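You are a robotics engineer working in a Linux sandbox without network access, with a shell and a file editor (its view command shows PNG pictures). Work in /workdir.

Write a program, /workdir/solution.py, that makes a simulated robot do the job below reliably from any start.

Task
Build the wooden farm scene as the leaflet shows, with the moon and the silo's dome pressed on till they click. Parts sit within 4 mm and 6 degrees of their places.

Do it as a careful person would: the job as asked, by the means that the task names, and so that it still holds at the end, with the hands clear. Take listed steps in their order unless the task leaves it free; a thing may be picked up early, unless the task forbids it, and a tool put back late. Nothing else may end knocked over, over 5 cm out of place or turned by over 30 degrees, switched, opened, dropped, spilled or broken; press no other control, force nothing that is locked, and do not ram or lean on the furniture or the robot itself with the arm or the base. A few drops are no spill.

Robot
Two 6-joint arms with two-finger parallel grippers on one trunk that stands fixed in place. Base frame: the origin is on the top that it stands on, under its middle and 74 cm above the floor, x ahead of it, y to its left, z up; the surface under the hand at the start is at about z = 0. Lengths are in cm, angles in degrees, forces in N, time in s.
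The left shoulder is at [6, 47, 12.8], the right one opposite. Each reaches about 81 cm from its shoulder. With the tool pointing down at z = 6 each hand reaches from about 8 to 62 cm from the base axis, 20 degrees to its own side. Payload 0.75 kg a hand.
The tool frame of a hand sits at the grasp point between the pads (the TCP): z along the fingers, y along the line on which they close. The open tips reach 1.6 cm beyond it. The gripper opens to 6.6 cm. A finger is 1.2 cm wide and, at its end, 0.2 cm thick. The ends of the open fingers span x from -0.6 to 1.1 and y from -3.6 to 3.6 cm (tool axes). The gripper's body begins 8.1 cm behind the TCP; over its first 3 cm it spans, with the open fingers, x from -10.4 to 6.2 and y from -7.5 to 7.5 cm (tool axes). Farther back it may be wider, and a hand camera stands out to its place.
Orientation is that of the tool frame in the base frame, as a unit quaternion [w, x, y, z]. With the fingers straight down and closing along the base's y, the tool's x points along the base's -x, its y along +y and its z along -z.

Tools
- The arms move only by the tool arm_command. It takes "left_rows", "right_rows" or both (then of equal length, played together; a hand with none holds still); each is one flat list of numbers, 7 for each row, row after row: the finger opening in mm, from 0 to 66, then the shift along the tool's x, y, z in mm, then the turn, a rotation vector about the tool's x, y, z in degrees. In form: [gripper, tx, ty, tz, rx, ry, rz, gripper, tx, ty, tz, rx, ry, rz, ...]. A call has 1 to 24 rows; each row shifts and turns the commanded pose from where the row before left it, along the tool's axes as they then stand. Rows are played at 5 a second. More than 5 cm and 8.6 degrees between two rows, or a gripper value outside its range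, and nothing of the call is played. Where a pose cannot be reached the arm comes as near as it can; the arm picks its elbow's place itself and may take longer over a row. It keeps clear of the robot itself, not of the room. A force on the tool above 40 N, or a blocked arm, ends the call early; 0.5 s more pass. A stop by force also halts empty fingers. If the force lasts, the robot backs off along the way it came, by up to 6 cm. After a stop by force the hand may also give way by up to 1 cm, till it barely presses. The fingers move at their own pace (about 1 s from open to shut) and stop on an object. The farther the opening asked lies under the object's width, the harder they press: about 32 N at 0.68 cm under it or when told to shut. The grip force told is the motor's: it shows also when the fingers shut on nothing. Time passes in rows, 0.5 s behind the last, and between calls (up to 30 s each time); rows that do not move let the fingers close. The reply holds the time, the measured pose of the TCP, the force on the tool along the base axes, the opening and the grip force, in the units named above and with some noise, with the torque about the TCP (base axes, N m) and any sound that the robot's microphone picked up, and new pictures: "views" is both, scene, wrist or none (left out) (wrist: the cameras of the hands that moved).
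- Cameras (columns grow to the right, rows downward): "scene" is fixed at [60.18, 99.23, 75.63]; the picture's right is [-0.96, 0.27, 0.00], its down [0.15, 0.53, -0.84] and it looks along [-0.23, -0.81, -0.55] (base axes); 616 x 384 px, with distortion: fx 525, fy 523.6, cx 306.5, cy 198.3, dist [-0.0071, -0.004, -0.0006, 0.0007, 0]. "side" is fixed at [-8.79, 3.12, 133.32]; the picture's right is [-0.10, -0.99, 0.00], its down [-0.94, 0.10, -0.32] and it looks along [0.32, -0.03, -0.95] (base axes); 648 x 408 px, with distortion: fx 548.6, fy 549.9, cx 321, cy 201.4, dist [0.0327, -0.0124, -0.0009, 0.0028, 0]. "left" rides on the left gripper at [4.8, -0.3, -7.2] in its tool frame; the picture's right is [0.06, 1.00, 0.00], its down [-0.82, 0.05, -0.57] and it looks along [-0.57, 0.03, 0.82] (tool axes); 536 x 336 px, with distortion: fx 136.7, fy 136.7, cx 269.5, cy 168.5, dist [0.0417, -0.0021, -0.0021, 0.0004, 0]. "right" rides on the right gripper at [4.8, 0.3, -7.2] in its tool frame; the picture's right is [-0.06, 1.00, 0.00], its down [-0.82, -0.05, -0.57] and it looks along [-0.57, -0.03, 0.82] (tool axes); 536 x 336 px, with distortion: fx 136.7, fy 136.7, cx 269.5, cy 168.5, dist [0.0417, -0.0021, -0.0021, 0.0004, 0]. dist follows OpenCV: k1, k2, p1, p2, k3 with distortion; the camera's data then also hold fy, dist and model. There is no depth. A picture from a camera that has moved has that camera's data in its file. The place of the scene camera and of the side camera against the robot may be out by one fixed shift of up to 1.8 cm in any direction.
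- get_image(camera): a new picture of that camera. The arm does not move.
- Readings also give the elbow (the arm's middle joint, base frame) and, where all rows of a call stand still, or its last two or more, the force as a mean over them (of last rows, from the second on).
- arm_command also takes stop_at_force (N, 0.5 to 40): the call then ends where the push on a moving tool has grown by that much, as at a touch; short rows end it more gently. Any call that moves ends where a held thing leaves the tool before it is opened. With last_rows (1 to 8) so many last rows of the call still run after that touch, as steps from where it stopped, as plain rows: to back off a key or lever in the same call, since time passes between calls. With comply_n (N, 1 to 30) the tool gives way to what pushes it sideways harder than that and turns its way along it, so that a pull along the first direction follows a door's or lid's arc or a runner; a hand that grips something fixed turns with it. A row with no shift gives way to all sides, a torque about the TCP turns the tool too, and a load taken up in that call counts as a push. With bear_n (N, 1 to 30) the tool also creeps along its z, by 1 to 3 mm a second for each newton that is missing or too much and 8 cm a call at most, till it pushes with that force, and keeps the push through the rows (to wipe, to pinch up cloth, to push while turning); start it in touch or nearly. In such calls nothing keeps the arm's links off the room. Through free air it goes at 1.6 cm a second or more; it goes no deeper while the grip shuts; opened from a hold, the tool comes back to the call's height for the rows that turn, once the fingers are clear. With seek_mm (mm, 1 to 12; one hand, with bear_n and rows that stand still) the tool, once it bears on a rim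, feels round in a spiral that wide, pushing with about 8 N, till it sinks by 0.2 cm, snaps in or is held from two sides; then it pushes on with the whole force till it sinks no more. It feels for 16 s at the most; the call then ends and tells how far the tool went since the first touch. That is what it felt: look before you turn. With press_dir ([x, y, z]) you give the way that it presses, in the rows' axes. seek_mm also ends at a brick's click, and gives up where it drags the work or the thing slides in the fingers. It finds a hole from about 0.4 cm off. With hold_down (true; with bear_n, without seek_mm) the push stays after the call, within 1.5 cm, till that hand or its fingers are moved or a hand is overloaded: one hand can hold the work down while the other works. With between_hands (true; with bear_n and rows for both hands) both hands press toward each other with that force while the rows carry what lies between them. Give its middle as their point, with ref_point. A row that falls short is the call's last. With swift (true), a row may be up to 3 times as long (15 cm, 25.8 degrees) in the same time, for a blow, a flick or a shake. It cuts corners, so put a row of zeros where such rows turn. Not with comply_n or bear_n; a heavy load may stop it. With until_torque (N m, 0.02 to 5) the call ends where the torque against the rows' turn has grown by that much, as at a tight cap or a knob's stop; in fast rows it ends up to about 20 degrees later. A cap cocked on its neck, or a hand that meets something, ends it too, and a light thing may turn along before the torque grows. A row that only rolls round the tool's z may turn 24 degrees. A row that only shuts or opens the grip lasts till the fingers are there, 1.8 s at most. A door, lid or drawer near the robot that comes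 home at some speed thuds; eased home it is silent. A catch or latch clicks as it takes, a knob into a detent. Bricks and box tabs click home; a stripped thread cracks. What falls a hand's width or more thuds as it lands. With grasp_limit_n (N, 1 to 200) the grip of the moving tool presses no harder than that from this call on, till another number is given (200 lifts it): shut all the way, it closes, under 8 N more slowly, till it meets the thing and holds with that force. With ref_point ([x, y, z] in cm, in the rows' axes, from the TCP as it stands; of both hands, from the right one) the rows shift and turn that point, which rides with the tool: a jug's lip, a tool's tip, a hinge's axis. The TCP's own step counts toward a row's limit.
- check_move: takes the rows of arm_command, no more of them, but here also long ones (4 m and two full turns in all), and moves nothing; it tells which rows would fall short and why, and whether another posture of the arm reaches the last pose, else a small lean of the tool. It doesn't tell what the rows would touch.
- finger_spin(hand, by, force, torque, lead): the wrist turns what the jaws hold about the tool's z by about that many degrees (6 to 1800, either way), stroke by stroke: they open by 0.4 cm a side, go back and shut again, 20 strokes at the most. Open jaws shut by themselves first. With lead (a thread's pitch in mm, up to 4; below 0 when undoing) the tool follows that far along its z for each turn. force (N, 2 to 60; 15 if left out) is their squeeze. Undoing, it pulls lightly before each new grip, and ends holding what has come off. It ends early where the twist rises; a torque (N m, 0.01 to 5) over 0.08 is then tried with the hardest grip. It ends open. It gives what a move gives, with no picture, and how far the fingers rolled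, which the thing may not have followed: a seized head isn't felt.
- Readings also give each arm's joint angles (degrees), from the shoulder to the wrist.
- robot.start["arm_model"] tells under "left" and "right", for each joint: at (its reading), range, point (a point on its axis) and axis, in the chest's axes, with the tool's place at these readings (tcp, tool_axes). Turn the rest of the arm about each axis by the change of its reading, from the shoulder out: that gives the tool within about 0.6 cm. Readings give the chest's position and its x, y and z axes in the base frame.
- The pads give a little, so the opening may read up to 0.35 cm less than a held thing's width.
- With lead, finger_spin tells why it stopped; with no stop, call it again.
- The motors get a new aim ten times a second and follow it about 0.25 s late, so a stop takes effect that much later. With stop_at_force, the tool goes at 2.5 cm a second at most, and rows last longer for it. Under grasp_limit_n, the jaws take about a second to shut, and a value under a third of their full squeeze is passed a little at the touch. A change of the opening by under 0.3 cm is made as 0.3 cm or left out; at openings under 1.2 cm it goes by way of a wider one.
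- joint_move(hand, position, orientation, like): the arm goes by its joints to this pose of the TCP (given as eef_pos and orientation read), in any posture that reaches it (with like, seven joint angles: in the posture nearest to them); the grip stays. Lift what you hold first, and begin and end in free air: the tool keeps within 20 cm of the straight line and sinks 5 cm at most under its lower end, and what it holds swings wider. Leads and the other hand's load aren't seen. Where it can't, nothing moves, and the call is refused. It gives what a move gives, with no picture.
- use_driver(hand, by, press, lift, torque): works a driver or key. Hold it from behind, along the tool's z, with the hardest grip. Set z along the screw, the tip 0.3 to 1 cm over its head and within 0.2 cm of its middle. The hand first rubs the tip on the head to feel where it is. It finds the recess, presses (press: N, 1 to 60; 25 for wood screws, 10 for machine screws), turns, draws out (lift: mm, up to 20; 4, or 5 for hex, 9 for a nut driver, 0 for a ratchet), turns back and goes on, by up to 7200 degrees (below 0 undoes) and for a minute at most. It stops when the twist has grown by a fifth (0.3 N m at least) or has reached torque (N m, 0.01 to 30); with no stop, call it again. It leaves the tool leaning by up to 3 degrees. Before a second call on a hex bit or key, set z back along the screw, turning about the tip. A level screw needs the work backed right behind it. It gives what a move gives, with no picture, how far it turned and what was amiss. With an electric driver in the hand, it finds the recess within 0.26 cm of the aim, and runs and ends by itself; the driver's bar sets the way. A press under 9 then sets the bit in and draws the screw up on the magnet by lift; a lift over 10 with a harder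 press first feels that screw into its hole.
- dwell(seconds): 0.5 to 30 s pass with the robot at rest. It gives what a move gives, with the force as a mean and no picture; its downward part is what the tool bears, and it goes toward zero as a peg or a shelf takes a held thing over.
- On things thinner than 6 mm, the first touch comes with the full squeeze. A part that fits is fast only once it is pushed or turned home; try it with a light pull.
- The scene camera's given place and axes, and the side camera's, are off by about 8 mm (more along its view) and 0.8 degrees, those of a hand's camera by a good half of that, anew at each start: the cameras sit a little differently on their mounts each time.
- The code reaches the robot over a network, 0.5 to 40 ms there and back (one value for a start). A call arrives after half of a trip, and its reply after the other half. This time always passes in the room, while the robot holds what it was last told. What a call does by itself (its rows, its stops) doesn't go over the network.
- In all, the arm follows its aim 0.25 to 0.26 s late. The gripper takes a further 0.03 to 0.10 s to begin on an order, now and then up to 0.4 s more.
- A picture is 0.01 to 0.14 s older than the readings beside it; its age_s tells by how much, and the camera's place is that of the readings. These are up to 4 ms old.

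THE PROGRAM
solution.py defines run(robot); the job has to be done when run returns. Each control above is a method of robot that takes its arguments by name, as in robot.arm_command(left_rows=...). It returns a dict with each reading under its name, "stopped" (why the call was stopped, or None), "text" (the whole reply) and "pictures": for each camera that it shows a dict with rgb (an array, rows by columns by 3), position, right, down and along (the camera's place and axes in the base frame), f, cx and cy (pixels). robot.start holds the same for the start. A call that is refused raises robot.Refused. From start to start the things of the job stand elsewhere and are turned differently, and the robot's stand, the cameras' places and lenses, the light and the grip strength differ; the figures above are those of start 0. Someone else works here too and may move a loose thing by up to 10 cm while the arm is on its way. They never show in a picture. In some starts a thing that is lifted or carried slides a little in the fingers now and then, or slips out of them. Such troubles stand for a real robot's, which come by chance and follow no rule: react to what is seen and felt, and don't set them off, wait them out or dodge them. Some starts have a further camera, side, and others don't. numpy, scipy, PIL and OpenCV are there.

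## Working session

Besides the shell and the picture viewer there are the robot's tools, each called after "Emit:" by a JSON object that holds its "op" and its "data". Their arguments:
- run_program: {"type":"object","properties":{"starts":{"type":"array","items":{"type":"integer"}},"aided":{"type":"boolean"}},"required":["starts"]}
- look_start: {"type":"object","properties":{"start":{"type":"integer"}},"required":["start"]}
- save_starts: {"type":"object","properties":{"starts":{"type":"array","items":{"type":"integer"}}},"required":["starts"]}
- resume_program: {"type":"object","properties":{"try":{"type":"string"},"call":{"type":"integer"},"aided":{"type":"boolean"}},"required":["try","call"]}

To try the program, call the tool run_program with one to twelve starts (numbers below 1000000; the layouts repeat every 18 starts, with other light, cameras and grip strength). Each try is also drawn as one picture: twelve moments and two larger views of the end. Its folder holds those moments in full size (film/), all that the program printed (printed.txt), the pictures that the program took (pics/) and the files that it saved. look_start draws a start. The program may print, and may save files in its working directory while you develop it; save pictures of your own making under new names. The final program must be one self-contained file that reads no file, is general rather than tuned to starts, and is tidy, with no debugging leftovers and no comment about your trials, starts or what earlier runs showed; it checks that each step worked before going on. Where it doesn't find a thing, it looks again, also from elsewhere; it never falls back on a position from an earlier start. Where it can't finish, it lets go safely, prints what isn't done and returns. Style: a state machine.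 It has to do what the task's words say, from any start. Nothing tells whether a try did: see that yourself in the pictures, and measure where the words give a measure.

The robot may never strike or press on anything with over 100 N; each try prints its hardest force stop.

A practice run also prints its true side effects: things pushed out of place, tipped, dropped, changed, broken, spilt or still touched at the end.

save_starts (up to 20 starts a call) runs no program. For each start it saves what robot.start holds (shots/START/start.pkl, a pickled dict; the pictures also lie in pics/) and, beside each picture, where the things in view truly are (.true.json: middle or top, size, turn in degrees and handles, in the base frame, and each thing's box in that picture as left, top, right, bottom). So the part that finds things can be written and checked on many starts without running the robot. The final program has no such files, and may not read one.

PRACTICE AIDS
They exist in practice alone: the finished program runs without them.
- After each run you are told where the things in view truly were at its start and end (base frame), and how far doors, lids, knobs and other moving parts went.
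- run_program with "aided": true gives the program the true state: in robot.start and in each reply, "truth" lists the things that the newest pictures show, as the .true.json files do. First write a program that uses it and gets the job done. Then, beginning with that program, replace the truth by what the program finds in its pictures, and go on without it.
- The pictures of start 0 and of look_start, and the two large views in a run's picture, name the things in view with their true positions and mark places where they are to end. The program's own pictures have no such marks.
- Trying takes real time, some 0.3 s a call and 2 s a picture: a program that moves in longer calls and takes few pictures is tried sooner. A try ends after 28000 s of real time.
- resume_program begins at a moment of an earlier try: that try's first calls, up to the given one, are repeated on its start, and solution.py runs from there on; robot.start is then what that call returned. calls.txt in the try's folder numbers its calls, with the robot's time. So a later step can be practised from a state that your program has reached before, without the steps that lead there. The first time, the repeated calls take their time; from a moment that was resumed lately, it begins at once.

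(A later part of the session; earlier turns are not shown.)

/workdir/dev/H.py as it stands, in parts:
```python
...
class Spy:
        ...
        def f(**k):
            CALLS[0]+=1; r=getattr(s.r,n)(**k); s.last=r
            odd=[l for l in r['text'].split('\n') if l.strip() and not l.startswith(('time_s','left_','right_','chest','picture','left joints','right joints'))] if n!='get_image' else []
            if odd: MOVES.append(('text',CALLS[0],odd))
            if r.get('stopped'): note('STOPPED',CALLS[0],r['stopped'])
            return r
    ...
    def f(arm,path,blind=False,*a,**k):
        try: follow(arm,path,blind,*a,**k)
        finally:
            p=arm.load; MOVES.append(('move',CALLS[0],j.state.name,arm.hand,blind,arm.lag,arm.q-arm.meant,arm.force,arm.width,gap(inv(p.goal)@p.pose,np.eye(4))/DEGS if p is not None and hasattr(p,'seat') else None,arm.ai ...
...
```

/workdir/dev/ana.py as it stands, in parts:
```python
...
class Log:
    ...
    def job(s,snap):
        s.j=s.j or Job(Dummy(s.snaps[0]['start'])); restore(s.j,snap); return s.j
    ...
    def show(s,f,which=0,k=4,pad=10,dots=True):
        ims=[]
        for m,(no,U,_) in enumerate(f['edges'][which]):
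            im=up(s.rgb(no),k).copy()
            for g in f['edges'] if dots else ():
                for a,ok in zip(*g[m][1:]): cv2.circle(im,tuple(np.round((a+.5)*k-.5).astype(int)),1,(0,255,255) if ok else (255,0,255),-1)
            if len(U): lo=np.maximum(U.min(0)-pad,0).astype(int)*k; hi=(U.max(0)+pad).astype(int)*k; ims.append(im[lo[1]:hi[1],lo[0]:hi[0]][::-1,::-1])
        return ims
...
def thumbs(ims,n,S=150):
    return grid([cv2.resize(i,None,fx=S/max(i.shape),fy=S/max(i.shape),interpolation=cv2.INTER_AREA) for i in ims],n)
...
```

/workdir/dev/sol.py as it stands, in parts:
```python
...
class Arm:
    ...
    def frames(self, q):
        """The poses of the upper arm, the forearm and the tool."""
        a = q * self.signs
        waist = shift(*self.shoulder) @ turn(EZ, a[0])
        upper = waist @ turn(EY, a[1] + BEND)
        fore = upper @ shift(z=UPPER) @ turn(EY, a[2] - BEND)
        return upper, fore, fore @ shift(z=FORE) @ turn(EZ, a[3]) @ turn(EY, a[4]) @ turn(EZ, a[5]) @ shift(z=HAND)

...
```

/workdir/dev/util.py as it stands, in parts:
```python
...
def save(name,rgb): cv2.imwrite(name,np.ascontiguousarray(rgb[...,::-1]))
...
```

Emit:
{"op": "run_program", "data": {"starts": [72,73,74,75,76,77,78,79,80]}}

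```text
start 72: the program ran to its end; ended at 2580 s after 1983 calls; force stops 0; side effects: none; picture: runs/036_start72/film.png
truly, at the start (base frame, cm): farm plinth middle [30.0, -2.0, 2.5], turned -90.0 degrees; night sky panel middle [46.6, 25.0, 8.4], turned -90.0 degrees; wide hill middle [39.5, 25.0, 5.3], turned -90.0 degrees; dark green hill middle [33.0, 31.5, 3.7], turned -90.0 degrees; ploughed hill middle [33.0, 18.5, 3.4], turned -90.0 degrees; picket fence middle [26.5, 31.0, 2.6], turned -90.0 degrees; picket fence middle [26.5, 20.0, 2.6], turned -90.0 degrees; wooden cow middle [20.0, 25.4, 3.0], turned -90.0 degrees; tall fir middle [46.6, -12.7, 5.0], turned 48.0 degrees; short fir middle [42.6, -41.9, 4.0], turned 111.0 degrees; short fir middle [33.8, -35.8, 4.0], turned 10.0 degrees; autumn tree middle [52.7, -31.8, 1.1], turned 115.0 degrees; wooden barn middle [44.3, -1.8, 2.8], turned -126.0 degrees; barn roof middle [28.0, -22.0, 2.1], turned -90.0 degrees; wooden house middle [41.1, -24.8, 3.0], turned -169.0 degrees; house roof middle [22.0, -30.6, 2.1], turned -144.0 degrees
truly, at the end (base frame, cm): farm plinth middle [30.2, -2.3, 2.5], turned -91.0 degrees; night sky panel middle [37.6, -2.5, 9.7], turned -91.0 degrees; wide hill middle [35.5, -2.4, 6.6], turned -91.0 degrees; dark green hill middle [33.5, 3.1, 5.0], turned -91.0 degrees; ploughed hill middle [33.3, -7.9, 4.7], turned -91.0 degrees; picket fence middle [22.7, 5.3, 3.9], turned -91.0 degrees; picket fence middle [22.4, -9.7, 3.9], turned -91.0 degrees; wooden cow middle [23.0, -1.9, 4.3], turned -91.0 degrees; tall fir middle [30.6, -12.3, 6.3], turned -16.0 degrees; short fir middle [25.4, -12.2, 5.3], turned -160.0 degrees; short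 fir middle [25.7, 7.8, 5.3], turned -167.0 degrees; autumn tree middle [25.6, -2.3, 4.2], turned 45.0 degrees; wooden barn middle [29.5, 3.9, 5.4], turned -92.0 degrees; barn roof middle [29.5, 3.9, 8.3], turned -93.0 degrees; wooden house middle [28.7, -7.5, 5.6], turned -91.0 degrees; house roof middle [28.7, -7.5, 8.7], turned -91.0 degrees

start 73: the program ran to its end; ended at 1960 s after 1430 calls; force stops 0; side effects: none; picture: runs/036_start73/film.png
truly, at the start (base frame, cm): farm plinth middle [35.0, 3.0, 2.5], turned -90.0 degrees; night sky panel middle [51.6, 30.0, 8.4], turned -90.0 degrees; wide hill middle [44.5, 30.0, 5.3], turned -90.0 degrees; dark green hill middle [38.0, 36.5, 3.7], turned -90.0 degrees; ploughed hill middle [38.0, 23.5, 3.4], turned -90.0 degrees; picket fence middle [31.5, 36.0, 2.6], turned -90.0 degrees; picket fence middle [31.5, 25.0, 2.6], turned -90.0 degrees; wooden cow middle [25.0, 30.4, 3.0], turned -90.0 degrees; tall fir middle [51.4, -7.1, 5.0], turned 158.0 degrees; short fir middle [54.8, -36.4, 4.0], turned -83.0 degrees; short fir middle [42.4, -23.1, 4.0], turned -75.0 degrees; autumn tree middle [44.2, -36.6, 3.3], turned -132.0 degrees; wooden barn middle [37.4, -17.2, 2.8], turned -78.0 degrees; barn roof middle [28.9, -36.5, 2.1], turned 80.0 degrees; wooden house middle [55.8, -30.9, 2.9], turned 100.0 degrees; house roof middle [31.1, -28.4, 2.1], turned 6.0 degrees
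truly, at the end (base frame, cm): farm plinth middle [34.9, 3.0, 2.5], turned -90.0 degrees; night sky panel middle [42.3, 3.0, 9.7], turned -90.0 degrees; wide hill middle [40.2, 3.0, 6.6], turned -90.0 degrees; dark green hill middle [38.1, 8.5, 5.0], turned -90.0 degrees; ploughed hill middle [38.1, -2.5, 4.7], turned -90.0 degrees; picket fence middle [27.3, 10.5, 3.9], turned -90.0 degrees; picket fence middle [27.3, -4.5, 3.9], turned -90.0 degrees; wooden cow middle [27.7, 3.4, 4.3], turned -90.0 degrees; tall fir middle [35.5, -7.0, 6.3], turned 122.0 degrees; short fir middle [30.3, -7.0, 5.3], turned -50.0 degrees; short fir middle [30.3, 13.0, 5.3], turned -32.0 degrees; autumn tree middle [31.3, 1.8, 4.5], turned -139.0 degrees; wooden barn middle [34.1, 9.2, 5.4], turned -90.0 degrees; barn roof middle [34.1, 9.3, 8.3], turned -90.0 degrees; wooden house middle [33.5, -2.2, 5.6], turned -90.0 degrees; house roof middle [33.5, -2.2, 8.7], turned 89.0 degrees

start 74: the program ran to its end; ended at 1893 s after 1458 calls; force stops 0; side effects: none; picture: runs/036_start74/film.png
truly, at the start (base frame, cm): farm plinth middle [35.0, 3.0, 2.5], turned -90.0 degrees; night sky panel middle [51.6, 30.0, 8.4], turned -90.0 degrees; wide hill middle [44.5, 30.0, 5.3], turned -90.0 degrees; dark green hill middle [38.0, 36.5, 3.7], turned -90.0 degrees; ploughed hill middle [38.0, 23.5, 3.4], turned -90.0 degrees; picket fence middle [31.5, 36.0, 2.6], turned -90.0 degrees; picket fence middle [31.5, 25.0, 2.6], turned -90.0 degrees; wooden cow middle [25.0, 30.4, 3.0], turned -90.0 degrees; tall fir middle [48.5, -13.2, 5.0], turned -15.0 degrees; short fir middle [46.4, -24.4, 4.0], turned 150.0 degrees; short fir middle [45.9, -28.9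, 4.0], turned 116.0 degrees; autumn tree middle [40.7, -30.9, 3.3], turned -13.0 degrees; wooden barn middle [36.3, -18.7, 2.8], turned 75.0 degrees; barn roof middle [16.2, -18.3, 1.5], turned -118.0 degrees; wooden house middle [40.0, -36.7, 3.0], turned 1.0 degrees; house roof middle [33.0, -25.5, 2.1], turned -90.0 degrees
truly, at the end (base frame, cm): farm plinth middle [35.1, 2.9, 2.5], turned -90.0 degrees; night sky panel middle [42.5, 2.9, 9.7], turned -90.0 degrees; wide hill middle [40.4, 2.9, 6.6], turned -90.0 degrees; dark green hill middle [38.3, 8.4, 5.0], turned -90.0 degrees; ploughed hill middle [38.2, -2.6, 4.7], turned -90.0 degrees; picket fence middle [27.5, 10.4, 3.9], turned 90.0 degrees; picket fence middle [27.5, -4.6, 3.9], turned -90.0 degrees; wooden cow middle [27.9, 3.3, 4.3], turned -90.0 degrees; tall fir middle [35.9, -6.9, 6.3], turned -11.0 degrees; short fir middle [30.4, -7.1, 5.3], turned -127.0 degrees; short fir middle [30.5, 13.0, 5.3], turned 4.0 degrees; autumn tree middle [31.5, 1.7, 4.5], turned -27.0 degrees; wooden barn middle [34.3, 9.1, 5.4], turned -90.0 degrees; barn roof middle [34.3, 9.1, 8.3], turned -90.0 degrees; wooden house middle [33.7, -2.2, 5.6], turned -90.0 degrees; house roof middle [33.7, -2.2, 8.7], turned 90.0 degrees

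start 75: the program ran to its end; ended at 2000 s after 1481 calls; force stops 0; side effects: none; picture: runs/036_start75/film.png
truly, at the start (base frame, cm): farm plinth middle [35.0, 3.0, 2.5], turned -90.0 degrees; night sky panel middle [51.6, 30.0, 8.4], turned -90.0 degrees; wide hill middle [44.5, 30.0, 5.3], turned -90.0 degrees; dark green hill middle [38.0, 36.5, 3.7], turned -90.0 degrees; ploughed hill middle [38.0, 23.5, 3.4], turned -90.0 degrees; picket fence middle [31.5, 36.0, 2.6], turned -90.0 degrees; picket fence middle [31.5, 25.0, 2.6], turned -90.0 degrees; wooden cow middle [25.0, 30.4, 3.0], turned -90.0 degrees; tall fir middle [50.5, -13.1, 5.0], turned 31.0 degrees; short fir middle [54.3, -36.2, 4.0], turned 101.0 degrees; short fir middle [46.6, -34.1, 4.0], turned 43.0 degrees; autumn tree middle [34.7, -31.0, 3.3], turned -156.0 degrees; wooden barn middle [41.1, -13.7, 2.8], turned 12.0 degrees; barn roof middle [31.6, -13.5, 2.1], turned -15.0 degrees; wooden house middle [53.6, -22.7, 3.0], turned 105.0 degrees; house roof middle [32.3, -36.8, 2.1], turned 81.0 degrees
truly, at the end (base frame, cm): farm plinth middle [34.9, 3.0, 2.5], turned -90.0 degrees; night sky panel middle [42.3, 3.0, 9.7], turned -90.0 degrees; wide hill middle [40.2, 3.0, 6.6], turned -90.0 degrees; dark green hill middle [38.1, 8.5, 5.0], turned -90.0 degrees; ploughed hill middle [38.1, -2.5, 4.7], turned -90.0 degrees; picket fence middle [27.3, 10.5, 3.9], turned -90.0 degrees; picket fence middle [27.3, -4.5, 3.9], turned -89.0 degrees; wooden cow middle [27.7, 3.3, 4.3], turned -90.0 degrees; tall fir middle [35.5, -7.0, 6.3], turned -5.0 degrees; short fir middle [30.3, -7.0, 5.3], turned -143.0 degrees; short fir middle [30.3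, 13.0, 5.3], turned 166.0 degrees; autumn tree middle [31.3, 1.8, 4.5], turned -6.0 degrees; wooden barn middle [34.1, 9.2, 5.4], turned -91.0 degrees; barn roof middle [25.6, -13.6, 2.0], turned -171.0 degrees; wooden house middle [33.5, -2.2, 5.6], turned -92.0 degrees; house roof middle [33.5, -2.2, 8.7], turned -94.0 degrees

start 76: the program ran to its end; ended at 1864 s after 1421 calls; force stops 0; side effects: none; picture: runs/036_start76/film.png
truly, at the start (base frame, cm): farm plinth middle [30.0, -2.0, 2.5], turned -90.0 degrees; night sky panel middle [46.6, 25.0, 8.4], turned -90.0 degrees; wide hill middle [39.5, 25.0, 5.3], turned -90.0 degrees; dark green hill middle [33.0, 31.5, 3.7], turned -90.0 degrees; ploughed hill middle [33.0, 18.5, 3.4], turned -90.0 degrees; picket fence middle [26.5, 31.0, 2.6], turned -90.0 degrees; picket fence middle [26.5, 20.0, 2.6], turned -90.0 degrees; wooden cow middle [20.0, 25.4, 3.0], turned -90.0 degrees; tall fir middle [46.3, 0.8, 5.0], turned 27.0 degrees; short fir middle [32.2, -43.0, 3.4], turned 9.0 degrees; short fir middle [51.0, -31.5, 3.4], turned -61.0 degrees; autumn tree middle [43.9, -39.1, 3.3], turned 171.0 degrees; wooden barn middle [38.4, -20.2, 2.8], turned -132.0 degrees; barn roof middle [28.0, -22.0, 2.1], turned -90.0 degrees; wooden house middle [40.6, -27.4, 3.0], turned -70.0 degrees; house roof middle [24.8, -35.5, 2.1], turned -18.0 degrees
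truly, at the end (base frame, cm): farm plinth middle [30.0, -1.8, 2.5], turned -90.0 degrees; night sky panel middle [37.4, -1.8, 9.7], turned -90.0 degrees; wide hill middle [35.3, -1.8, 6.6], turned -90.0 degrees; dark green hill middle [33.2, 3.7, 5.0], turned -90.0 degrees; ploughed hill middle [33.2, -7.3, 4.7], turned -90.0 degrees; picket fence middle [22.4, 5.6, 3.9], turned 90.0 degrees; picket fence middle [22.5, -9.3, 3.9], turned -90.0 degrees; wooden cow middle [22.8, -1.5, 4.3], turned -90.0 degrees; tall fir middle [30.7, -11.8, 6.3], turned -38.0 degrees; short fir middle [25.4, 8.2, 5.3], turned 147.0 degrees; short fir middle [25.5, -11.9, 5.3], turned -86.0 degrees; autumn tree middle [26.4, -3.0, 4.5], turned 97.0 degrees; wooden barn middle [29.2, 4.4, 5.4], turned -90.0 degrees; barn roof middle [29.2, 4.4, 8.3], turned -90.0 degrees; wooden house middle [28.7, -7.0, 5.6], turned -90.0 degrees; house roof middle [28.7, -7.0, 8.7], turned 89.0 degrees

start 77: the program ran to its end; ended at 1906 s after 1423 calls; force stops 0; side effects: none; picture: runs/036_start77/film.png
truly, at the start (base frame, cm): farm plinth middle [34.7, 1.5, 2.5], turned -89.0 degrees; night sky panel middle [51.0, 28.8, 8.4], turned -89.0 degrees; wide hill middle [43.8, 28.7, 5.3], turned -89.0 degrees; dark green hill middle [37.2, 35.1, 3.7], turned -89.0 degrees; ploughed hill middle [37.4, 22.1, 3.4], turned -89.0 degrees; picket fence middle [30.7, 34.5, 2.6], turned -89.0 degrees; picket fence middle [30.9, 23.5, 2.6], turned -89.0 degrees; wooden cow middle [24.3, 28.7, 3.0], turned -89.0 degrees; tall fir middle [42.7, -17.2, 5.0], turned -56.0 degrees; short fir middle [41.4, -36.0, 4.0], turned 4.0 degrees; short fir middle [56.8, -39.2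, 1.2], turned 144.0 degrees; autumn tree middle [48.1, -34.1, 3.3], turned -17.0 degrees; wooden barn middle [51.2, -12.3, 2.8], turned 100.0 degrees; barn roof middle [26.7, -23.2, 2.1], turned -170.0 degrees; wooden house middle [38.7, -24.9, 3.0], turned -18.0 degrees; house roof middle [32.3, -37.4, 2.1], turned -163.0 degrees
truly, at the end (base frame, cm): farm plinth middle [34.6, 1.6, 2.5], turned -89.0 degrees; night sky panel middle [42.1, 1.6, 9.7], turned -89.0 degrees; wide hill middle [40.0, 1.6, 6.6], turned -89.0 degrees; dark green hill middle [37.8, 7.1, 5.0], turned -90.0 degrees; ploughed hill middle [37.9, -3.9, 4.7], turned -89.0 degrees; picket fence middle [27.0, 9.0, 3.9], turned -89.0 degrees; picket fence middle [27.1, -6.0, 3.9], turned -89.0 degrees; wooden cow middle [27.4, 1.8, 4.3], turned -90.0 degrees; tall fir middle [35.3, -8.4, 6.3], turned -32.0 degrees; short fir middle [29.9, 11.5, 5.3], turned 83.0 degrees; short fir middle [30.2, -8.5, 5.3], turned 60.0 degrees; autumn tree middle [31.0, 0.3, 4.5], turned 55.0 degrees; wooden barn middle [33.8, 7.7, 5.4], turned -89.0 degrees; barn roof middle [33.8, 7.7, 8.3], turned -90.0 degrees; wooden house middle [33.3, -3.6, 5.6], turned -89.0 degrees; house roof middle [33.3, -3.6, 8.7], turned -89.0 degrees

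start 78: the program ran to its end; ended at 1836 s after 1397 calls; force stops 0; side effects: none; picture: runs/036_start78/film.png
truly, at the start (base frame, cm): farm plinth middle [35.0, 3.0, 2.5], turned -90.0 degrees; night sky panel middle [51.6, 30.0, 8.4], turned -90.0 degrees; wide hill middle [44.5, 30.0, 5.3], turned -90.0 degrees; dark green hill middle [38.0, 36.5, 3.7], turned -90.0 degrees; ploughed hill middle [38.0, 23.5, 3.4], turned -90.0 degrees; picket fence middle [31.5, 36.0, 2.6], turned -90.0 degrees; picket fence middle [31.5, 25.0, 2.6], turned -90.0 degrees; wooden cow middle [25.0, 30.4, 3.0], turned -90.0 degrees; tall fir middle [50.3, 1.6, 5.0], turned 171.0 degrees; short fir middle [41.0, -23.4, 4.0], turned 7.0 degrees; short fir middle [44.8, -25.8, 4.0], turned -174.0 degrees; autumn tree middle [52.9, -19.6, 3.3], turned 112.0 degrees; wooden barn middle [50.0, 8.5, 2.8], turned -140.0 degrees; barn roof middle [23.7, -16.1, 2.1], turned -112.0 degrees; wooden house middle [38.1, -34.8, 3.0], turned -79.0 degrees; house roof middle [32.4, -21.6, 2.1], turned 71.0 degrees
truly, at the end (base frame, cm): farm plinth middle [34.9, 3.0, 2.5], turned -90.0 degrees; night sky panel middle [42.3, 3.0, 9.7], turned -90.0 degrees; wide hill middle [40.2, 2.9, 6.6], turned -90.0 degrees; dark green hill middle [38.1, 8.5, 5.0], turned -91.0 degrees; ploughed hill middle [38.1, -2.6, 4.7], turned -90.0 degrees; picket fence middle [27.3, 10.5, 3.9], turned -90.0 degrees; picket fence middle [27.3, -4.5, 3.9], turned -90.0 degrees; wooden cow middle [27.7, 3.3, 4.3], turned -91.0 degrees; tall fir middle [35.5, -7.0, 6.3], turned 108.0 degrees; short fir middle [30.3, 13.0, 5.3], turned 63.0 degrees; short fir middle [30.3, -7.0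, 5.3], turned -150.0 degrees; autumn tree middle [31.3, 1.8, 4.5], turned 98.0 degrees; wooden barn middle [34.1, 9.1, 5.4], turned -90.0 degrees; barn roof middle [34.2, 9.1, 8.3], turned -89.0 degrees; wooden house middle [33.5, -2.2, 5.6], turned -91.0 degrees; house roof middle [33.5, -2.2, 8.7], turned 89.0 degrees

start 79: the program ran to its end; ended at 1958 s after 1499 calls; force stops 0; side effects: none; picture: runs/036_start79/film.png
truly, at the start (base frame, cm): farm plinth middle [29.0, 2.7, 2.5], turned 1.0 degrees; night sky panel middle [46.6, 25.0, 8.4], turned -90.0 degrees; wide hill middle [39.5, 25.0, 5.3], turned -90.0 degrees; dark green hill middle [33.0, 31.5, 3.7], turned -90.0 degrees; ploughed hill middle [33.0, 18.5, 3.4], turned -90.0 degrees; picket fence middle [26.5, 31.0, 2.6], turned -90.0 degrees; picket fence middle [26.5, 20.0, 2.6], turned -90.0 degrees; wooden cow middle [20.0, 25.4, 3.0], turned -90.0 degrees; tall fir middle [49.4, -0.1, 5.0], turned 60.0 degrees; short fir middle [40.7, -32.8, 4.0], turned -81.0 degrees; short fir middle [49.5, -28.4, 4.0], turned 49.0 degrees; autumn tree middle [46.0, -38.8, 3.3], turned -19.0 degrees; wooden barn middle [47.8, -7.2, 2.8], turned 16.0 degrees; barn roof middle [9.6, -27.7, 1.5], turned 99.0 degrees; wooden house middle [32.5, -41.4, 3.0], turned -146.0 degrees; house roof middle [24.9, -28.0, 2.1], turned 2.0 degrees
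truly, at the end (base frame, cm): farm plinth middle [30.4, -2.6, 2.5], turned -89.0 degrees; night sky panel middle [37.8, -2.5, 9.7], turned -89.0 degrees; wide hill middle [35.7, -2.5, 6.6], turned -89.0 degrees; dark green hill middle [33.5, 2.9, 5.0], turned -89.0 degrees; ploughed hill middle [33.7, -8.0, 4.7], turned -88.0 degrees; picket fence middle [22.6, 4.7, 3.9], turned -88.0 degrees; picket fence middle [23.0, -10.3, 3.9], turned -89.0 degrees; wooden cow middle [23.2, -2.4, 4.3], turned -89.0 degrees; tall fir middle [31.3, -12.6, 6.3], turned 6.0 degrees; short fir middle [25.5, 7.3, 5.3], turned 103.0 degrees; short fir middle [26.0, -12.7, 5.3], turned 50.0 degrees; autumn tree middle [26.8, -3.9, 4.5], turned -145.0 degrees; wooden barn middle [29.5, 3.6, 5.4], turned -89.0 degrees; barn roof middle [29.5, 3.6, 8.3], turned -89.0 degrees; wooden house middle [29.1, -7.8, 5.6], turned -89.0 degrees; house roof middle [29.2, -7.9, 8.7], turned 91.0 degrees

start 80: the program ran to its end; ended at 1921 s after 1484 calls; force stops 0; side effects: none; picture: runs/036_start80/film.png
truly, at the start (base frame, cm): farm plinth middle [35.2, 3.5, 2.5], turned -90.0 degrees; night sky panel middle [52.0, 30.5, 8.4], turned -90.0 degrees; wide hill middle [44.8, 30.5, 5.3], turned -90.0 degrees; dark green hill middle [38.4, 37.0, 3.7], turned -90.0 degrees; ploughed hill middle [38.3, 24.0, 3.4], turned -90.0 degrees; picket fence middle [31.9, 36.5, 2.6], turned -90.0 degrees; picket fence middle [31.8, 25.5, 2.6], turned -90.0 degrees; wooden cow middle [25.3, 30.9, 3.0], turned -90.0 degrees; tall fir middle [49.6, -6.6, 5.0], turned 150.0 degrees; short fir middle [44.9, -19.1, 4.0], turned 76.0 degrees; short fir middle [47.8, -37.9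, 3.4], turned 116.0 degrees; autumn tree middle [37.9, -37.7, 2.7], turned 13.0 degrees; wooden barn middle [52.3, 11.0, 2.8], turned -18.0 degrees; barn roof middle [19.3, -17.7, 1.8], turned 144.0 degrees; wooden house middle [56.3, -31.9, 2.8], turned 21.0 degrees; house roof middle [30.6, -35.1, 2.1], turned -76.0 degrees
truly, at the end (base frame, cm): farm plinth middle [35.1, 3.5, 2.5], turned -90.0 degrees; night sky panel middle [42.5, 3.5, 9.7], turned -90.0 degrees; wide hill middle [40.4, 3.5, 6.6], turned -90.0 degrees; dark green hill middle [38.3, 9.0, 5.0], turned -90.0 degrees; ploughed hill middle [38.2, -2.0, 4.7], turned -91.0 degrees; picket fence middle [27.5, 11.0, 3.9], turned -90.0 degrees; picket fence middle [27.5, -4.0, 3.9], turned -90.0 degrees; wooden cow middle [27.9, 3.8, 4.3], turned -90.0 degrees; tall fir middle [35.7, -6.5, 6.3], turned 103.0 degrees; short fir middle [30.5, 13.5, 5.3], turned 118.0 degrees; short fir middle [30.4, -6.5, 5.3], turned -162.0 degrees; autumn tree middle [31.4, 2.3, 4.5], turned -4.0 degrees; wooden barn middle [34.3, 9.7, 5.4], turned -90.0 degrees; barn roof middle [34.3, 9.7, 8.3], turned 90.0 degrees; wooden house middle [33.7, -1.7, 5.6], turned -91.0 degrees; house roof middle [33.7, -1.7, 8.7], turned 89.0 degrees
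```

```bash
cd /workdir/dev; ./b
```

```text
036_start72 <58 SURVEY None the house is not found> bar:aside sky:l1 moo:r1(0.79 0.11 3.25) wh:l1 ph:lr1 <557 NB not in 0.13 0.08 0.59 0.65 8.17> <557 NB not in 0.12 0.11 0.6 0.66 8.01> gh:l3 hou:r1 sil:r4 bar:l1 hrf:r1 dom:r1(0.79 0.10 6.25) <958 NB snap -0.30 13.30> dom:r0(0.84 0.23 1.66) brf:r1 tfr:r1 lfr:r1 rfr:r1 at:aside at:l20(0.62 1.61 3.53) <1531 CHECK autumn tree the autumn tree does not sit right> <1546 PLAN autumn tree no hand can bring the autumn tree to its place> <1577 NB not in -0.13 -0.15 -0.68 0.70 0.92> at:l2(0.75 1.53 1.52) <1627 CHECK autumn tree the autumn tree does not sit right> at:l1(0.67 1.60 2.40) <1709 CHECK autumn tree the autumn tree does not sit right> at:r1(0.73 1.74 1.67) <1775 CHECK autumn tree the autumn tree does not sit right> <1775 SKIP autumn tree> cow:l1(0.61 0.21 1.63) lfe:l1 rfe:l1 calls 1981
036_start73 ?house roof 0.57 24 31.09 -28.4 0.66 1 sky:l2 moo:r2 wh:l1 ph:lr1 gh:l1 hou:aside hou:r1 sil:r1 bar:r1 hrf:r2 dom:r1 <874 NB snap -1.40 12.70> dom:r0(0.83 0.21 1.98) brf:r1 tfr:r1 lfr:r1 rfr:r2 at:r1(0.78 0.30 0.99) cow:l1 lfe:l1 rfe:l1 calls 1428
036_start74 sky:l1 moo:r4 <305 NB not in 0.14 0.18 0.71 0.79 4.75> <305 NB not in 0.1 0.14 0.66 0.75 4.57> <305 NB not in 0.15 0.16 0.74 0.83 4.91> wh:l5 ph:lr2 gh:l1 hou:r1 sil:r1 bar:r1 hrf:r3 dom:r1 <904 NB snap -1.70 21.20> dom:r0 brf:l1 tfr:r1(0.76 0.32 5.03) lfr:r1 rfr:r1 at:r1(0.77 0.34 0.94) cow:l1 lfe:l1(0.79 0.21 3.44) rfe:l1 calls 1456
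036_start75 sky:l6 moo:r1(0.78 0.06 3.12) wh:l1 ph:lr1 gh:l1 hou:r2 sil:r1 bar:r3 hrf:r1 dom:r1 <847 NB snap -0.60 12.50> dom:r0(0.81 0.36 3.60) <897 STOPPED 898 stopped in row 12 (right hand): the held thing left the to> <897 CARRY barn roof the right arm was stopped on its way> <908 LOCATE barn roof zero-size array to reduction operation maximum which > !!ValueError: zero-size array to reduction operation maximum which has no identity <918 LOCATE barn roof zero-size array to reduction operation maximum which > !!ValueError: zero-size array to reduction operation maximum which has no identity <926 LOCATE barn roof zero-size array to reduction operation maximum which > !!ValueError: zero-size array to reduction operation maximum which has no identity <934 LOCATE barn roof zero-size array to reduction operation maximum which > !!ValueError: zero-size array to reduction operation maximum which has no identity <942 LOCATE barn roof zero-size array to reduction operation maximum which > !!ValueError: zero-size array to reduction operation maximum which has no identity <942 SKIP barn roof> tfr:r1 lfr:r1 rfr:r1 at:r1 cow:l1 lfe:l1 rfe:l1 <1388 NB final barn roof 0.04 227.75 12.8 1.14 12.7 13.14 13. -153.79> <1388 INSPECT barn roof the barn roof is no longer at its place> <1388 SKIP barn roof> <1407 INSPECT house roof the house roof is no longer at its place> <1432 PLAN house roof no hand can bring the house roof to its place> <1440 PLAN house roof no hand can bring the house roof to its place> <1449 PLAN house roof no hand can bring the house roof to its place> <1457 PLAN house roof no hand can bring the house roof to its place> <1465 PLAN house roof no hand can bring the house roof to its place> <1465 SKIP house roof> !!AttributeError: 'Body' object has no attribute 'carrier'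 calls 1465
036_start76 sky:l3 moo:r1 wh:l1 <377 NB not in -0.09 0.09 0.74 0.78 8.46> ph:lr5 gh:l1 hou:r1 sil:r1 bar:r1 hrf:r1 dom:r1(0.84 0.06 5.20) <827 NB snap -0.90 16.40> dom:r0 brf:r2 tfr:r1 lfr:r2 rfr:r1 at:r1(0.81 0.24 0.69) cow:l1 lfe:l1 rfe:l2 calls 1419
036_start77 bar:aside sky:l2 moo:r2(0.78 0.07 3.60) wh:l1 ph:lr1 gh:l1 hou:r1 sil:r1 bar:l1 hrf:r1 dom:r1 <827 NB snap -2.20 18.10> dom:r0 brf:r1 tfr:r2 lfr:r1 rfr:aside rfr:r1 at:r1 cow:l1 lfe:l1 rfe:l1 calls 1421
036_start78 bar:aside sky:l1 moo:r1 wh:l1 ph:lr1 gh:l1 <504 PICK house the house is not where it was> <510 LOCATE house the house is not where it was> hou:r1 sil:r2 bar:l1 hrf:r1 dom:r1 <831 NB snap -1.30 13.70> dom:r0(0.86 0.35 1.51) brf:l1 tfr:r1 lfr:r1 rfr:r1 at:r2(0.80 0.24 0.49) cow:l1(0.61 0.21 3.63) lfe:l1 rfe:l2 calls 1395
036_start79 <106 NB tow left 30 30 0> sky:l4 <230 NB parked other> moo:aside moo:r2 wh:l1 ph:lr1(0.89 0.49 0.83) <518 CHECK ploughed hill the ploughed hill does not sit right> gh:l2 hou:r1 sil:r1 bar:r1 hrf:r1 dom:r4(0.87 0.05 4.64) <937 NB snap -1.40 18.50> dom:r0(0.86 0.38 0.65) brf:r1 tfr:r1 lfr:r1 rfr:r1 at:r1(0.88 0.24 0.67) cow:l2(0.72 0.21 1.02) lfe:l1 rfe:l1 calls 1497
036_start80 sky:l1 moo:r2(0.82 0.06 3.13) <290 NB not in 0.09 0.11 0.68 0.80 5.38> wh:l4 ph:lr1 gh:l2 hou:r2 sil:r2 bar:l1 hrf:r3 dom:r1(0.90 0.03 3.94) <877 NB snap -1.80 15.10> dom:r0 brf:r2 tfr:r3 lfr:r1 rfr:r2 at:r1(0.81 0.26 0.83) cow:l2 lfe:l1 rfe:l1 calls 1482
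```

```bash
cd /workdir/dev; ./w 036_start72 1150 1640 'stick|pq|down' 140 | head -120
```

```text
== RELEASE left fir call 1151
== CHECK left fir call 1159
measure 0.62 [0.01 -0.05 -0.16 -1.48 0.25 0.77] 0.84 [-0.02 -0.01 -0.01 0.14 0.05 -0.06]
CHECK 0.62 [0.14 0.01 -0.17] 0.18 1.63
== CHOOSE left fir call 1161
== LOCATE right fir call 1161
located 0.85 [0.29 0.38 0.13 1.63 -0.08 -0.08]
== PLAN right fir call 1172
plan right right False 1.30 9.22 4.45
== PICK right fir call 1172
again 0.86 45.10 52.25 [-0.05 0.01 0.02 0.07 0.27 -0.32]
grip 2.10 30.50 [0.01 -0.05 0.15 0.09 -0.18 -0.33]
== CARRY right fir call 1190
== INSERT right fir call 1194
in hand 0.57 70.50 [0.06 -0.09 -0.02 -1.08 -0.16 0.03]
measure 0.57 [-0. -0.1 0.01 -0.7 -0.64 -0.01] 0.90 [0.37 -0.09 0.09 0.16 -0.22 0.14]
hop [0.01 -0.01 0.12] [-0.01 0.05 -1.39]
in hand 0.52 48.50 [0.02 -0.01 -0.11 -0.31 0.65 0.01]
measure 0.50 [-0.01 -0.09 0.02 -0.9 0.31 0.01] 0.86 [-0.01 0. 0.02 0.17 -0.03 -0.07]
gone in [0.03 -0. -0.1] 0.10 0.80
== RELEASE right fir call 1214
== CHECK right fir call 1222
measure 0.55 [0.06 0. 0.01 -0.14 0.24 0.75] 0.89 [0.01 0.02 -0.09 -0.08 -0.03 0.01]
CHECK 0.55 [0.15 -0. -0.06] 0.11 1.22
== CHOOSE right fir call 1224
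== LOCATE autumn tree call 1224
located 0.69 [-0.14 -0.03 0.04 1.59 -3.58 -2.95]
== PLAN autumn tree call 1234
plan right right True 6.92 6.36 5.00
== PICK autumn tree call 1234
again 0.70 60.29 83.00 [0.01 -0. -0.04 -0.02 -0.15 0.27]
grip 2.58 29.60 [0.09 -0.01 0.14 0.21 -0.01 -0.04]
== SET_DOWN autumn tree call 1251
== CHOOSE autumn tree call 1269
== LOCATE autumn tree call 1269
located 0.79 [-0.04 -0.01 0.26 -1.07 1.18 1.06]
== PLAN autumn tree call 1277
plan left left False 2.46 36.60 5.00
== PICK autumn tree call 1277
again 0.86 44.30 46.00 [-0.08 -0.03 0.07 0.04 0.08 0.24]
grip 2.58 30.40 [-0.16 0.12 0.02 -0.18 -0.48 -0.04]
== CARRY autumn tree call 1296
== INSERT autumn tree call 1300
in hand 0.88 63.00 [-0.12 -0.02 -0.09 0.49 1.19 0.26]
measure 0.87 [0.01 -0.02 -0.05 0.34 0.98 0.11] 0.88 [-0.17 0.13 0.01 -0.22 0.43 0.02]
hop [-0.14 -0.1 -0.03] [0.01 -0.02 -0.03]
in hand 0.84 61.00 [-0.01 -0.01 0.04 0.03 -0.21 0.01]
measure 0.85 [0.03 -0.03 -0.08 0.17 0.13 -0.07] 0.90 [-0. -0.07 0.03 0.11 0.31 -0.21]
hop [-0.07 0.03 0.15] [0.08 0.12 -0.06]
in hand 0.86 59.00 [-0.03 -0. 0.08 -0. -0.4 -0.04]
measure 0.81 [0.03 -0.03 -0.05 0.14 -0.24 -0.08] 0.90 [0.01 0.06 -0.02 -0.11 0.04 0.25]
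hop [0.01 -0.06 0.17] [0.19 0.12 -0.08]
in hand 0.78 60.00 [0.02 0.01 0.02 -0.17 -0.92 -0.09]
measure 0.77 [0.03 -0.02 -0.05 0. -0.71 -0.08] 0.89 [-0.02 -0.02 0. -0.01 -0.04 -0.14]
hop [-0.03 -0.05 0.22] [0.11 -0.01 -0.03]
in hand 0.78 61.00 [-0. -0. 0.05 -0.15 -0.87 -0.13]
measure 0.77 [0.04 -0.02 -0.06 -0. -0.61 -0.13] 0.88 [0. 0.01 0.02 -0.06 -0.01 0.04]
hop [-0.11 -0. 0.08] [0.06 0.19 -0.08]
in hand 0.78 62.00 [-0. 0.01 0.05 -0.11 -0.57 -0.04]
measure 0.76 [0.03 -0.01 -0.07 0.07 -0.03 -0.05] 0.89 [-0.02 0.02 -0.02 0.04 0. 0.06]
hop [-0.09 -0.01 0.17] [0.05 0.09 -0.04]
in hand 0.84 61.00 [0.02 0.01 0.07 -0.11 -3.77 -0.05]
measure 0.79 [0.04 -0.01 -0.07 -0.06 -0.21 -0.06] 0.90 [0.04 0.01 -0.02 0.01 -0.03 0.07]
hop [-0.05 -0.04 0.21] [0.08 -0.01 -0.05]
in hand 0.78 63.00 [-0.01 0.01 0.06 -0.07 -0.29 -0.]
measure 0.75 [0.03 -0. -0.06 -0.05 -0.11 -0.06] 0.89 [0.01 -0.02 0. 0.01 -0.03 -0.09]
hop [-0.13 0.02 0.21] [-0.02 0.07 -0.05]
in hand 0.79 62.00 [-0.02 0.01 0.05 -0.07 -0.28 -0.06]
measure 0.77 [0.02 -0. -0.06 -0.07 -0.05 -0.08] 0.89 [-0.02 -0.02 -0.02 0.02 0.04 -0.09]
hop [-0.1 -0.02 0.16] [0.01 0.08 -0.03]
in hand 0.84 61.00 [-0.02 0. 0.06 -0.02 -0.35 -0.03]
measure 0.80 [0.03 -0. -0.07 -0.07 -0.21 -0.06] 0.91 [0.01 0.01 0.01 0.01 0.02 0.07]
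hop [-0. -0.17 0.2] [0.03 -0.08 -0.05]
in hand 0.79 65.00 [-0.02 -0. 0.06 -0.04 -0.48 -0.08]
measure 0.77 [0.03 -0.01 -0.06 -0.05 -0.11 -0.07] 0.89 [-0. 0.01 0. -0. 0.02 0.02]
hop [-0.11 -0.04 0.11] [0.1 -0.01 -0.05]
in hand 0.82 63.00 [-0.03 -0. 0.07 -0.01 -0.09 -0.01]
measure 0.79 [0.02 -0.01 -0.07 0.01 0.04 -0.03] 0.89 [-0.02 0.03 0.01 0.03 -0.06 0.02]
hop [-0.18 -0.09 0.02] [-0.07 -0.01 -0.04]
in hand 0.81 65.00 [-0.01 0.01 0.05 -0.06 -0.11 0.02]
measure 0.77 [0.03 -0.01 -0.06 0.01 0.19 -0.01] 0.91 [0.01 -0.02 -0.03 -0. 0.03 0.02]
hop [-0.13 -0.04 0.24] [-0.04 -0.03 -0.01]
in hand 0.81 65.00 [-0.04 0.01 0.09 -0.06 -0.22 -0.04]
measure 0.76 [0.03 -0. -0.08 -0.04 0.03 -0.09] 0.89 [0. -0.03 0.03 -0.04 0.03 -0.04]
hop [-0.18 0.05 0.18] [-0.06 0.16 -0.06]
in hand 0.76 63.00 [-0.01 0. 0.06 -0.09 -0.34 -0.08]
measure 0.75 [0.02 -0.01 -0.07 -0.04 -0.07 -0.08] 0.90 [-0. 0.02 -0.02 -0. -0.02 0.02]
hop [-0.17 -0.08 0.19] [0.02 0.01 -0.04]
in hand 0.79 62.00 [-0.02 0. 0.1 -0.08 -0.44 -0.01]
measure 0.76 [0.03 -0.01 -0.09 -0.02 -0.11 -0.05] 0.89 [-0.01 -0. 0.04 -0.01 -0.01 -0.01]
hop [-0.08 -0.2 0.12] [0.28 0.09 -0.14]
in hand 0.74 65.00 [-0.02 -0.01 0.06 0.04 -0.14 -0.02]
measure 0.73 [0.03 -0.02 -0.06 0.09 0.11 -0.05] 0.90 [0.04 0.01 -0.03 0.07 -0. -0.04]
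hop [-0.02 -0.18 0.23] [0.52 -0.04 -0.18]
in hand 0.70 65.00 [0.02 0.02 0.05 -0.1 0.02 0.07]
measure 0.71 [0.03 -0.01 -0.08 0.07 0.29 -0.02] 0.89 [-0. -0.02 0.01 -0. 0. 0.01]
hop [-0.06 -0.27 0.12] [0.37 -0.04 -0.29]
in hand 0.74 65.00 [0.01 0.01 0.03 -0.06 -0.03 0.03]
measure 0.72 [0.02 -0. -0.05 0. 0.14 -0.03] 0.89 [0. 0.01 0.01 -0. 0.04 0.08]
hop [-0.03 -0.21 0.19] [0.33 -0.07 -0.49]
in hand 0.76 65.00 [0.02 0.01 0.05 0.01 -0.04 -0.]
measure 0.78 [0.03 -0. -0.06 0.06 0.16 -0.04] 0.89 [0. 0.02 -0.01 0.03 0.02 -0.02]
hop [-0.11 -0.23 0.11] [0.35 0.05 -1.02]
in hand 0.81 52.00 [0.07 0.02 0.08 -0.12 -0.13 0.04]
measure 0.79 [0.03 0.01 -0.06 -0.06 0.11 0.05] 0.88 [-0.03 0.02 -0.03 0.02 -0.05 0.02]
gone in [0.43 0.16 0.25] 0.46 1.53
== RELEASE autumn tree call 1523
== CHECK autumn tree call 1531
measure 0.62 [0.77 0.15 -1.38 0.04 3.48 -0.27] 0.91 [-0. -0.02 0.03 0.05 -0.05 0.04]
CHECK 0.62 [-0.2 0.6 -1.4] 1.61 3.53
SETBACK CHECK autumn tree the autumn tree does not sit right 
== RECOVER autumn tree call 1533
plinth 0.77 0.77 [0. -0.02 -0.02 -0.09 0.06 0.11]
== LOCATE autumn tree call 1535
located 0.79 [0.1 0.03 -0.25 0.51 -0.78 -3.35]
measure 0.73 [-0.03 0.02 0.07 0.66 -0.47 -0.59] 0.84 [-0.03 -0.04 -0.01 0.14 -0.31 -0.07]
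== PLAN autumn tree call 1546
SETBACK PLAN autumn tree no hand can bring the autumn tree to its place 
== RECOVER autumn tree call 1546
plinth 0.75 0.75 [-0.13 -0. -0.06 -0.01 0.18 0.08]
```

```bash
cd /workdir/dev; ./w 036_start75 880 917 'stick|pq|down' 170 | head -50
```

```text
== PLAN barn roof call 880
plan right right False 3.34 17.73 5.20
== PICK barn roof call 880
again 0.84 100.82 116.25 [-0.05 -0.04 0.02 -0.11 -0.12 0.08]
grip 3.92 33.10 [-0.01 0.05 0.15 0.05 -0.41 -0.14]
== CARRY barn roof call 897
STOPPED 898 stopped in row 12 (right hand): the held thing left the tool; the commanded pose is now the measured one
SETBACK CARRY barn roof the right arm was stopped on its way 
== RECOVER barn roof call 898
plinth 0.71 0.71 [-0.01 0.02 0.14 0.42 0.14 0.18]
== LOCATE barn roof call 908
located 0.02 [0.59 -0.84 -0.3 -2.18 1.69 -7.71]
SETBACK LOCATE barn roof zero-size array to reduction operation maximum which has no identity search
 for k in blots(views, part.colour, np.median(part.bulk.high - part.bulk.low) / 2, ground + height * EZ, 4 if number else 7):
 ~~~~~^^^^^^^^^^^^^^^^^^^^^^^^^^^^^^^^^^^^^^^^^^^^^^^^^^^^^^^^^^^^^^^^^^^^^^^^^^^^^^^^^^^^^^^^^^^^^^^^^^^^^^^^^^^^^
 File "solution.py", line 1053, in blots
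 while len(found) < most and merit.max() > 0.05:
 ~~~~~~~~~^^
 return umr_maximum(a, axis, None, out, keepdims, initial, where)
ValueError: zero-size array to reduction operation maximum which has no identity
== RECOVER barn roof call 916
plinth 0.73 0.73 [0.07 0.01 -0.03 0. 0. 0.04]
```

```bash
cd /workdir/dev; cat > x.py <<'E'
from ana import *
L=Log('036_start72')
ims=[]
for c in (1234,1277,1281,1282,1283,1305,1306,1307,1308):
    F=[f for f in L.fits if f['calls']==c and f['part']=='autumn tree']
    if F: print(c,len(F),F[-1]['by']); ims+=L.show(F[-1],0,5,18)
save('/tmp/a.png',thumbs(ims,5,200))
print(sorted({f['calls'] for f in L.fits if f['part']=='autumn tree'})[:8])
E
python3 x.py
```

```text
1234 1 <genexpr>
1277 1 <genexpr>
1283 1 seize
[1234, 1238, 1277, 1283, 1304, 1315, 1324, 1336]
```

View /tmp/a.png

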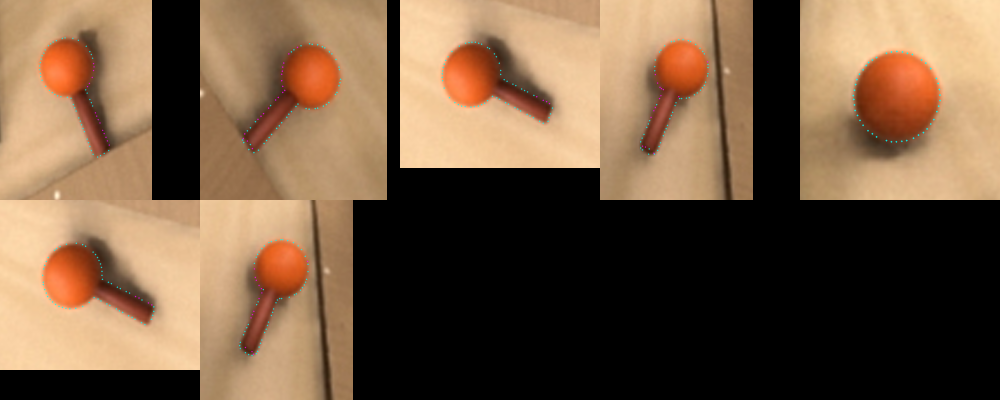

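```bash
cd /workdir/dev; cat > x.py <<'E'
from ana import *
L=Log('036_start72')
ims=[]
cs=sorted({f['calls'] for f in L.fits if f['part']=='autumn tree'}); print(cs)
for c in (1304,cs[12],cs[21],1533,1546):
    F=[f for f in L.fits if f['calls']==c and f['part']=='autumn tree']
    if F: print(c,len(F),F[-1]['by']); ims+=L.show(F[-1],0,4,28)
save('/tmp/a.png',thumbs(ims,4,250))
E
python3 x.py
```

```text
[1234, 1238, 1277, 1283, 1304, 1315, 1324, 1336, 1346, 1358, 1368, 1377, 1386, 1396, 1405, 1415, 1425, 1434, 1443, 1453, 1465, 1478, 1492, 1506, 1523, 1533, 1535, 1546, 1548, 1554, 1560, 1581, 1598, 1601, 1619, 1629, 1645, 1655, 1661, 1683, 1701, 1711, 1713, 1723, 1728, 1750, 1767, 1777]
1304 4 measure
1386 4 measure
1478 4 measure
1533 3 measure
1546 3 measure
```

View /tmp/a.png

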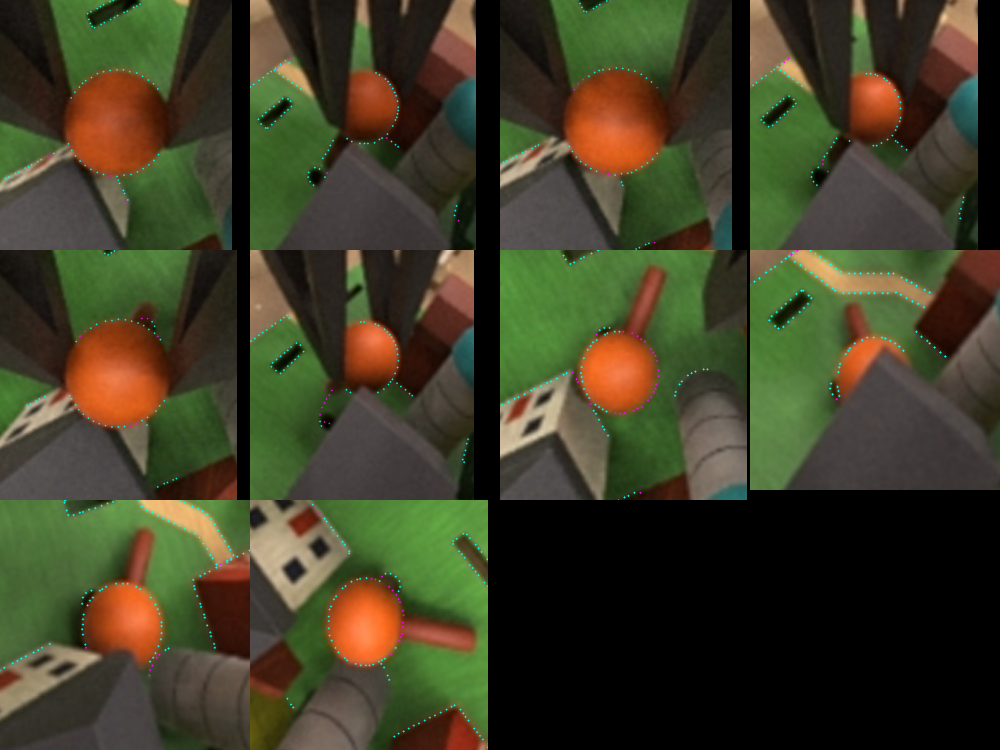

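```bash
cd /workdir/dev; grep -l "left the tool" /workdir/runs/*/notes.txt; ls /workdir/runs/036_start75 | head -20; sed -n '895,903p' /workdir/runs/036_start75/calls.txt | cut -c1-420; cat > x.py <<'E'
from ana import *
for r,a in(('036_start75',898),('032_start59',None)):
    L=Log(r)
    if a is None: a=[m[1] for m in L.moves if m[0]=='text' and 'left the tool' in str(m[2])][0]
    for m in L.moves:
        if a-3<=m[1]<=a+1:
            if m[0]=='text': print(m)
            else:
                j=L.job(L.snaps[-1]); arm=j.rig.arms[m[3]]; print(m[1],m[2],arm.frames(m[13])[-1][:3,3],m[8])
E
python3 x.py
```

```text
/workdir/runs/026_start36/notes.txt
/workdir/runs/027_start43/notes.txt
/workdir/runs/027_start45/notes.txt
/workdir/runs/027_start51/notes.txt
/workdir/runs/028_start43/notes.txt
/workdir/runs/029_start45/notes.txt
/workdir/runs/029_start51/notes.txt
/workdir/runs/032_start59/notes.txt
/workdir/runs/036_start75/notes.txt
calls.txt
film
film.png
log.pkl
log0000.pkl
log0150.pkl
notes.txt
pics
printed.txt
solution.py
895 1198.3 s arm_command
896 1199.0 s arm_command
897 1200.0 s arm_command
898 1203.4 s arm_command
899 1204.1 s arm_command
900 1205.2 s arm_command
901 1206.2 s arm_command
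902 1207.1 s arm_command
903 1207.9 s arm_command
895 PICK [ 31.86 -13.67   4.12] 3.92
896 PICK [ 31.87 -13.63   4.74] 3.92
897 PICK [ 31.77 -13.69   6.44] 3.92
('text', 898, ['stopped in row 12 (right hand): the held thing left the tool; the commanded pose is now the measured one'])
898 CARRY [34.72 -3.44 21.89] 0.0Traceback (most recent call last):
  File "/workdir/dev/x.py", line 3, in <module>
    L=Log(r)
  File "/workdir/dev/ana.py", line 10, in __init__
    s.dir=sorted(glob.glob(f'/workdir/runs/{pat}*'))[-1]; vars(s).update(pickle.load(open(s.dir+'/log.pkl','rb'))); s.j=None
                                                                                     ~~~~^^^^^^^^^^^^^^^^^^^^^^^
FileNotFoundError: [Errno 2] No such file or directory: '/workdir/runs/032_start59/log.pkl'
```

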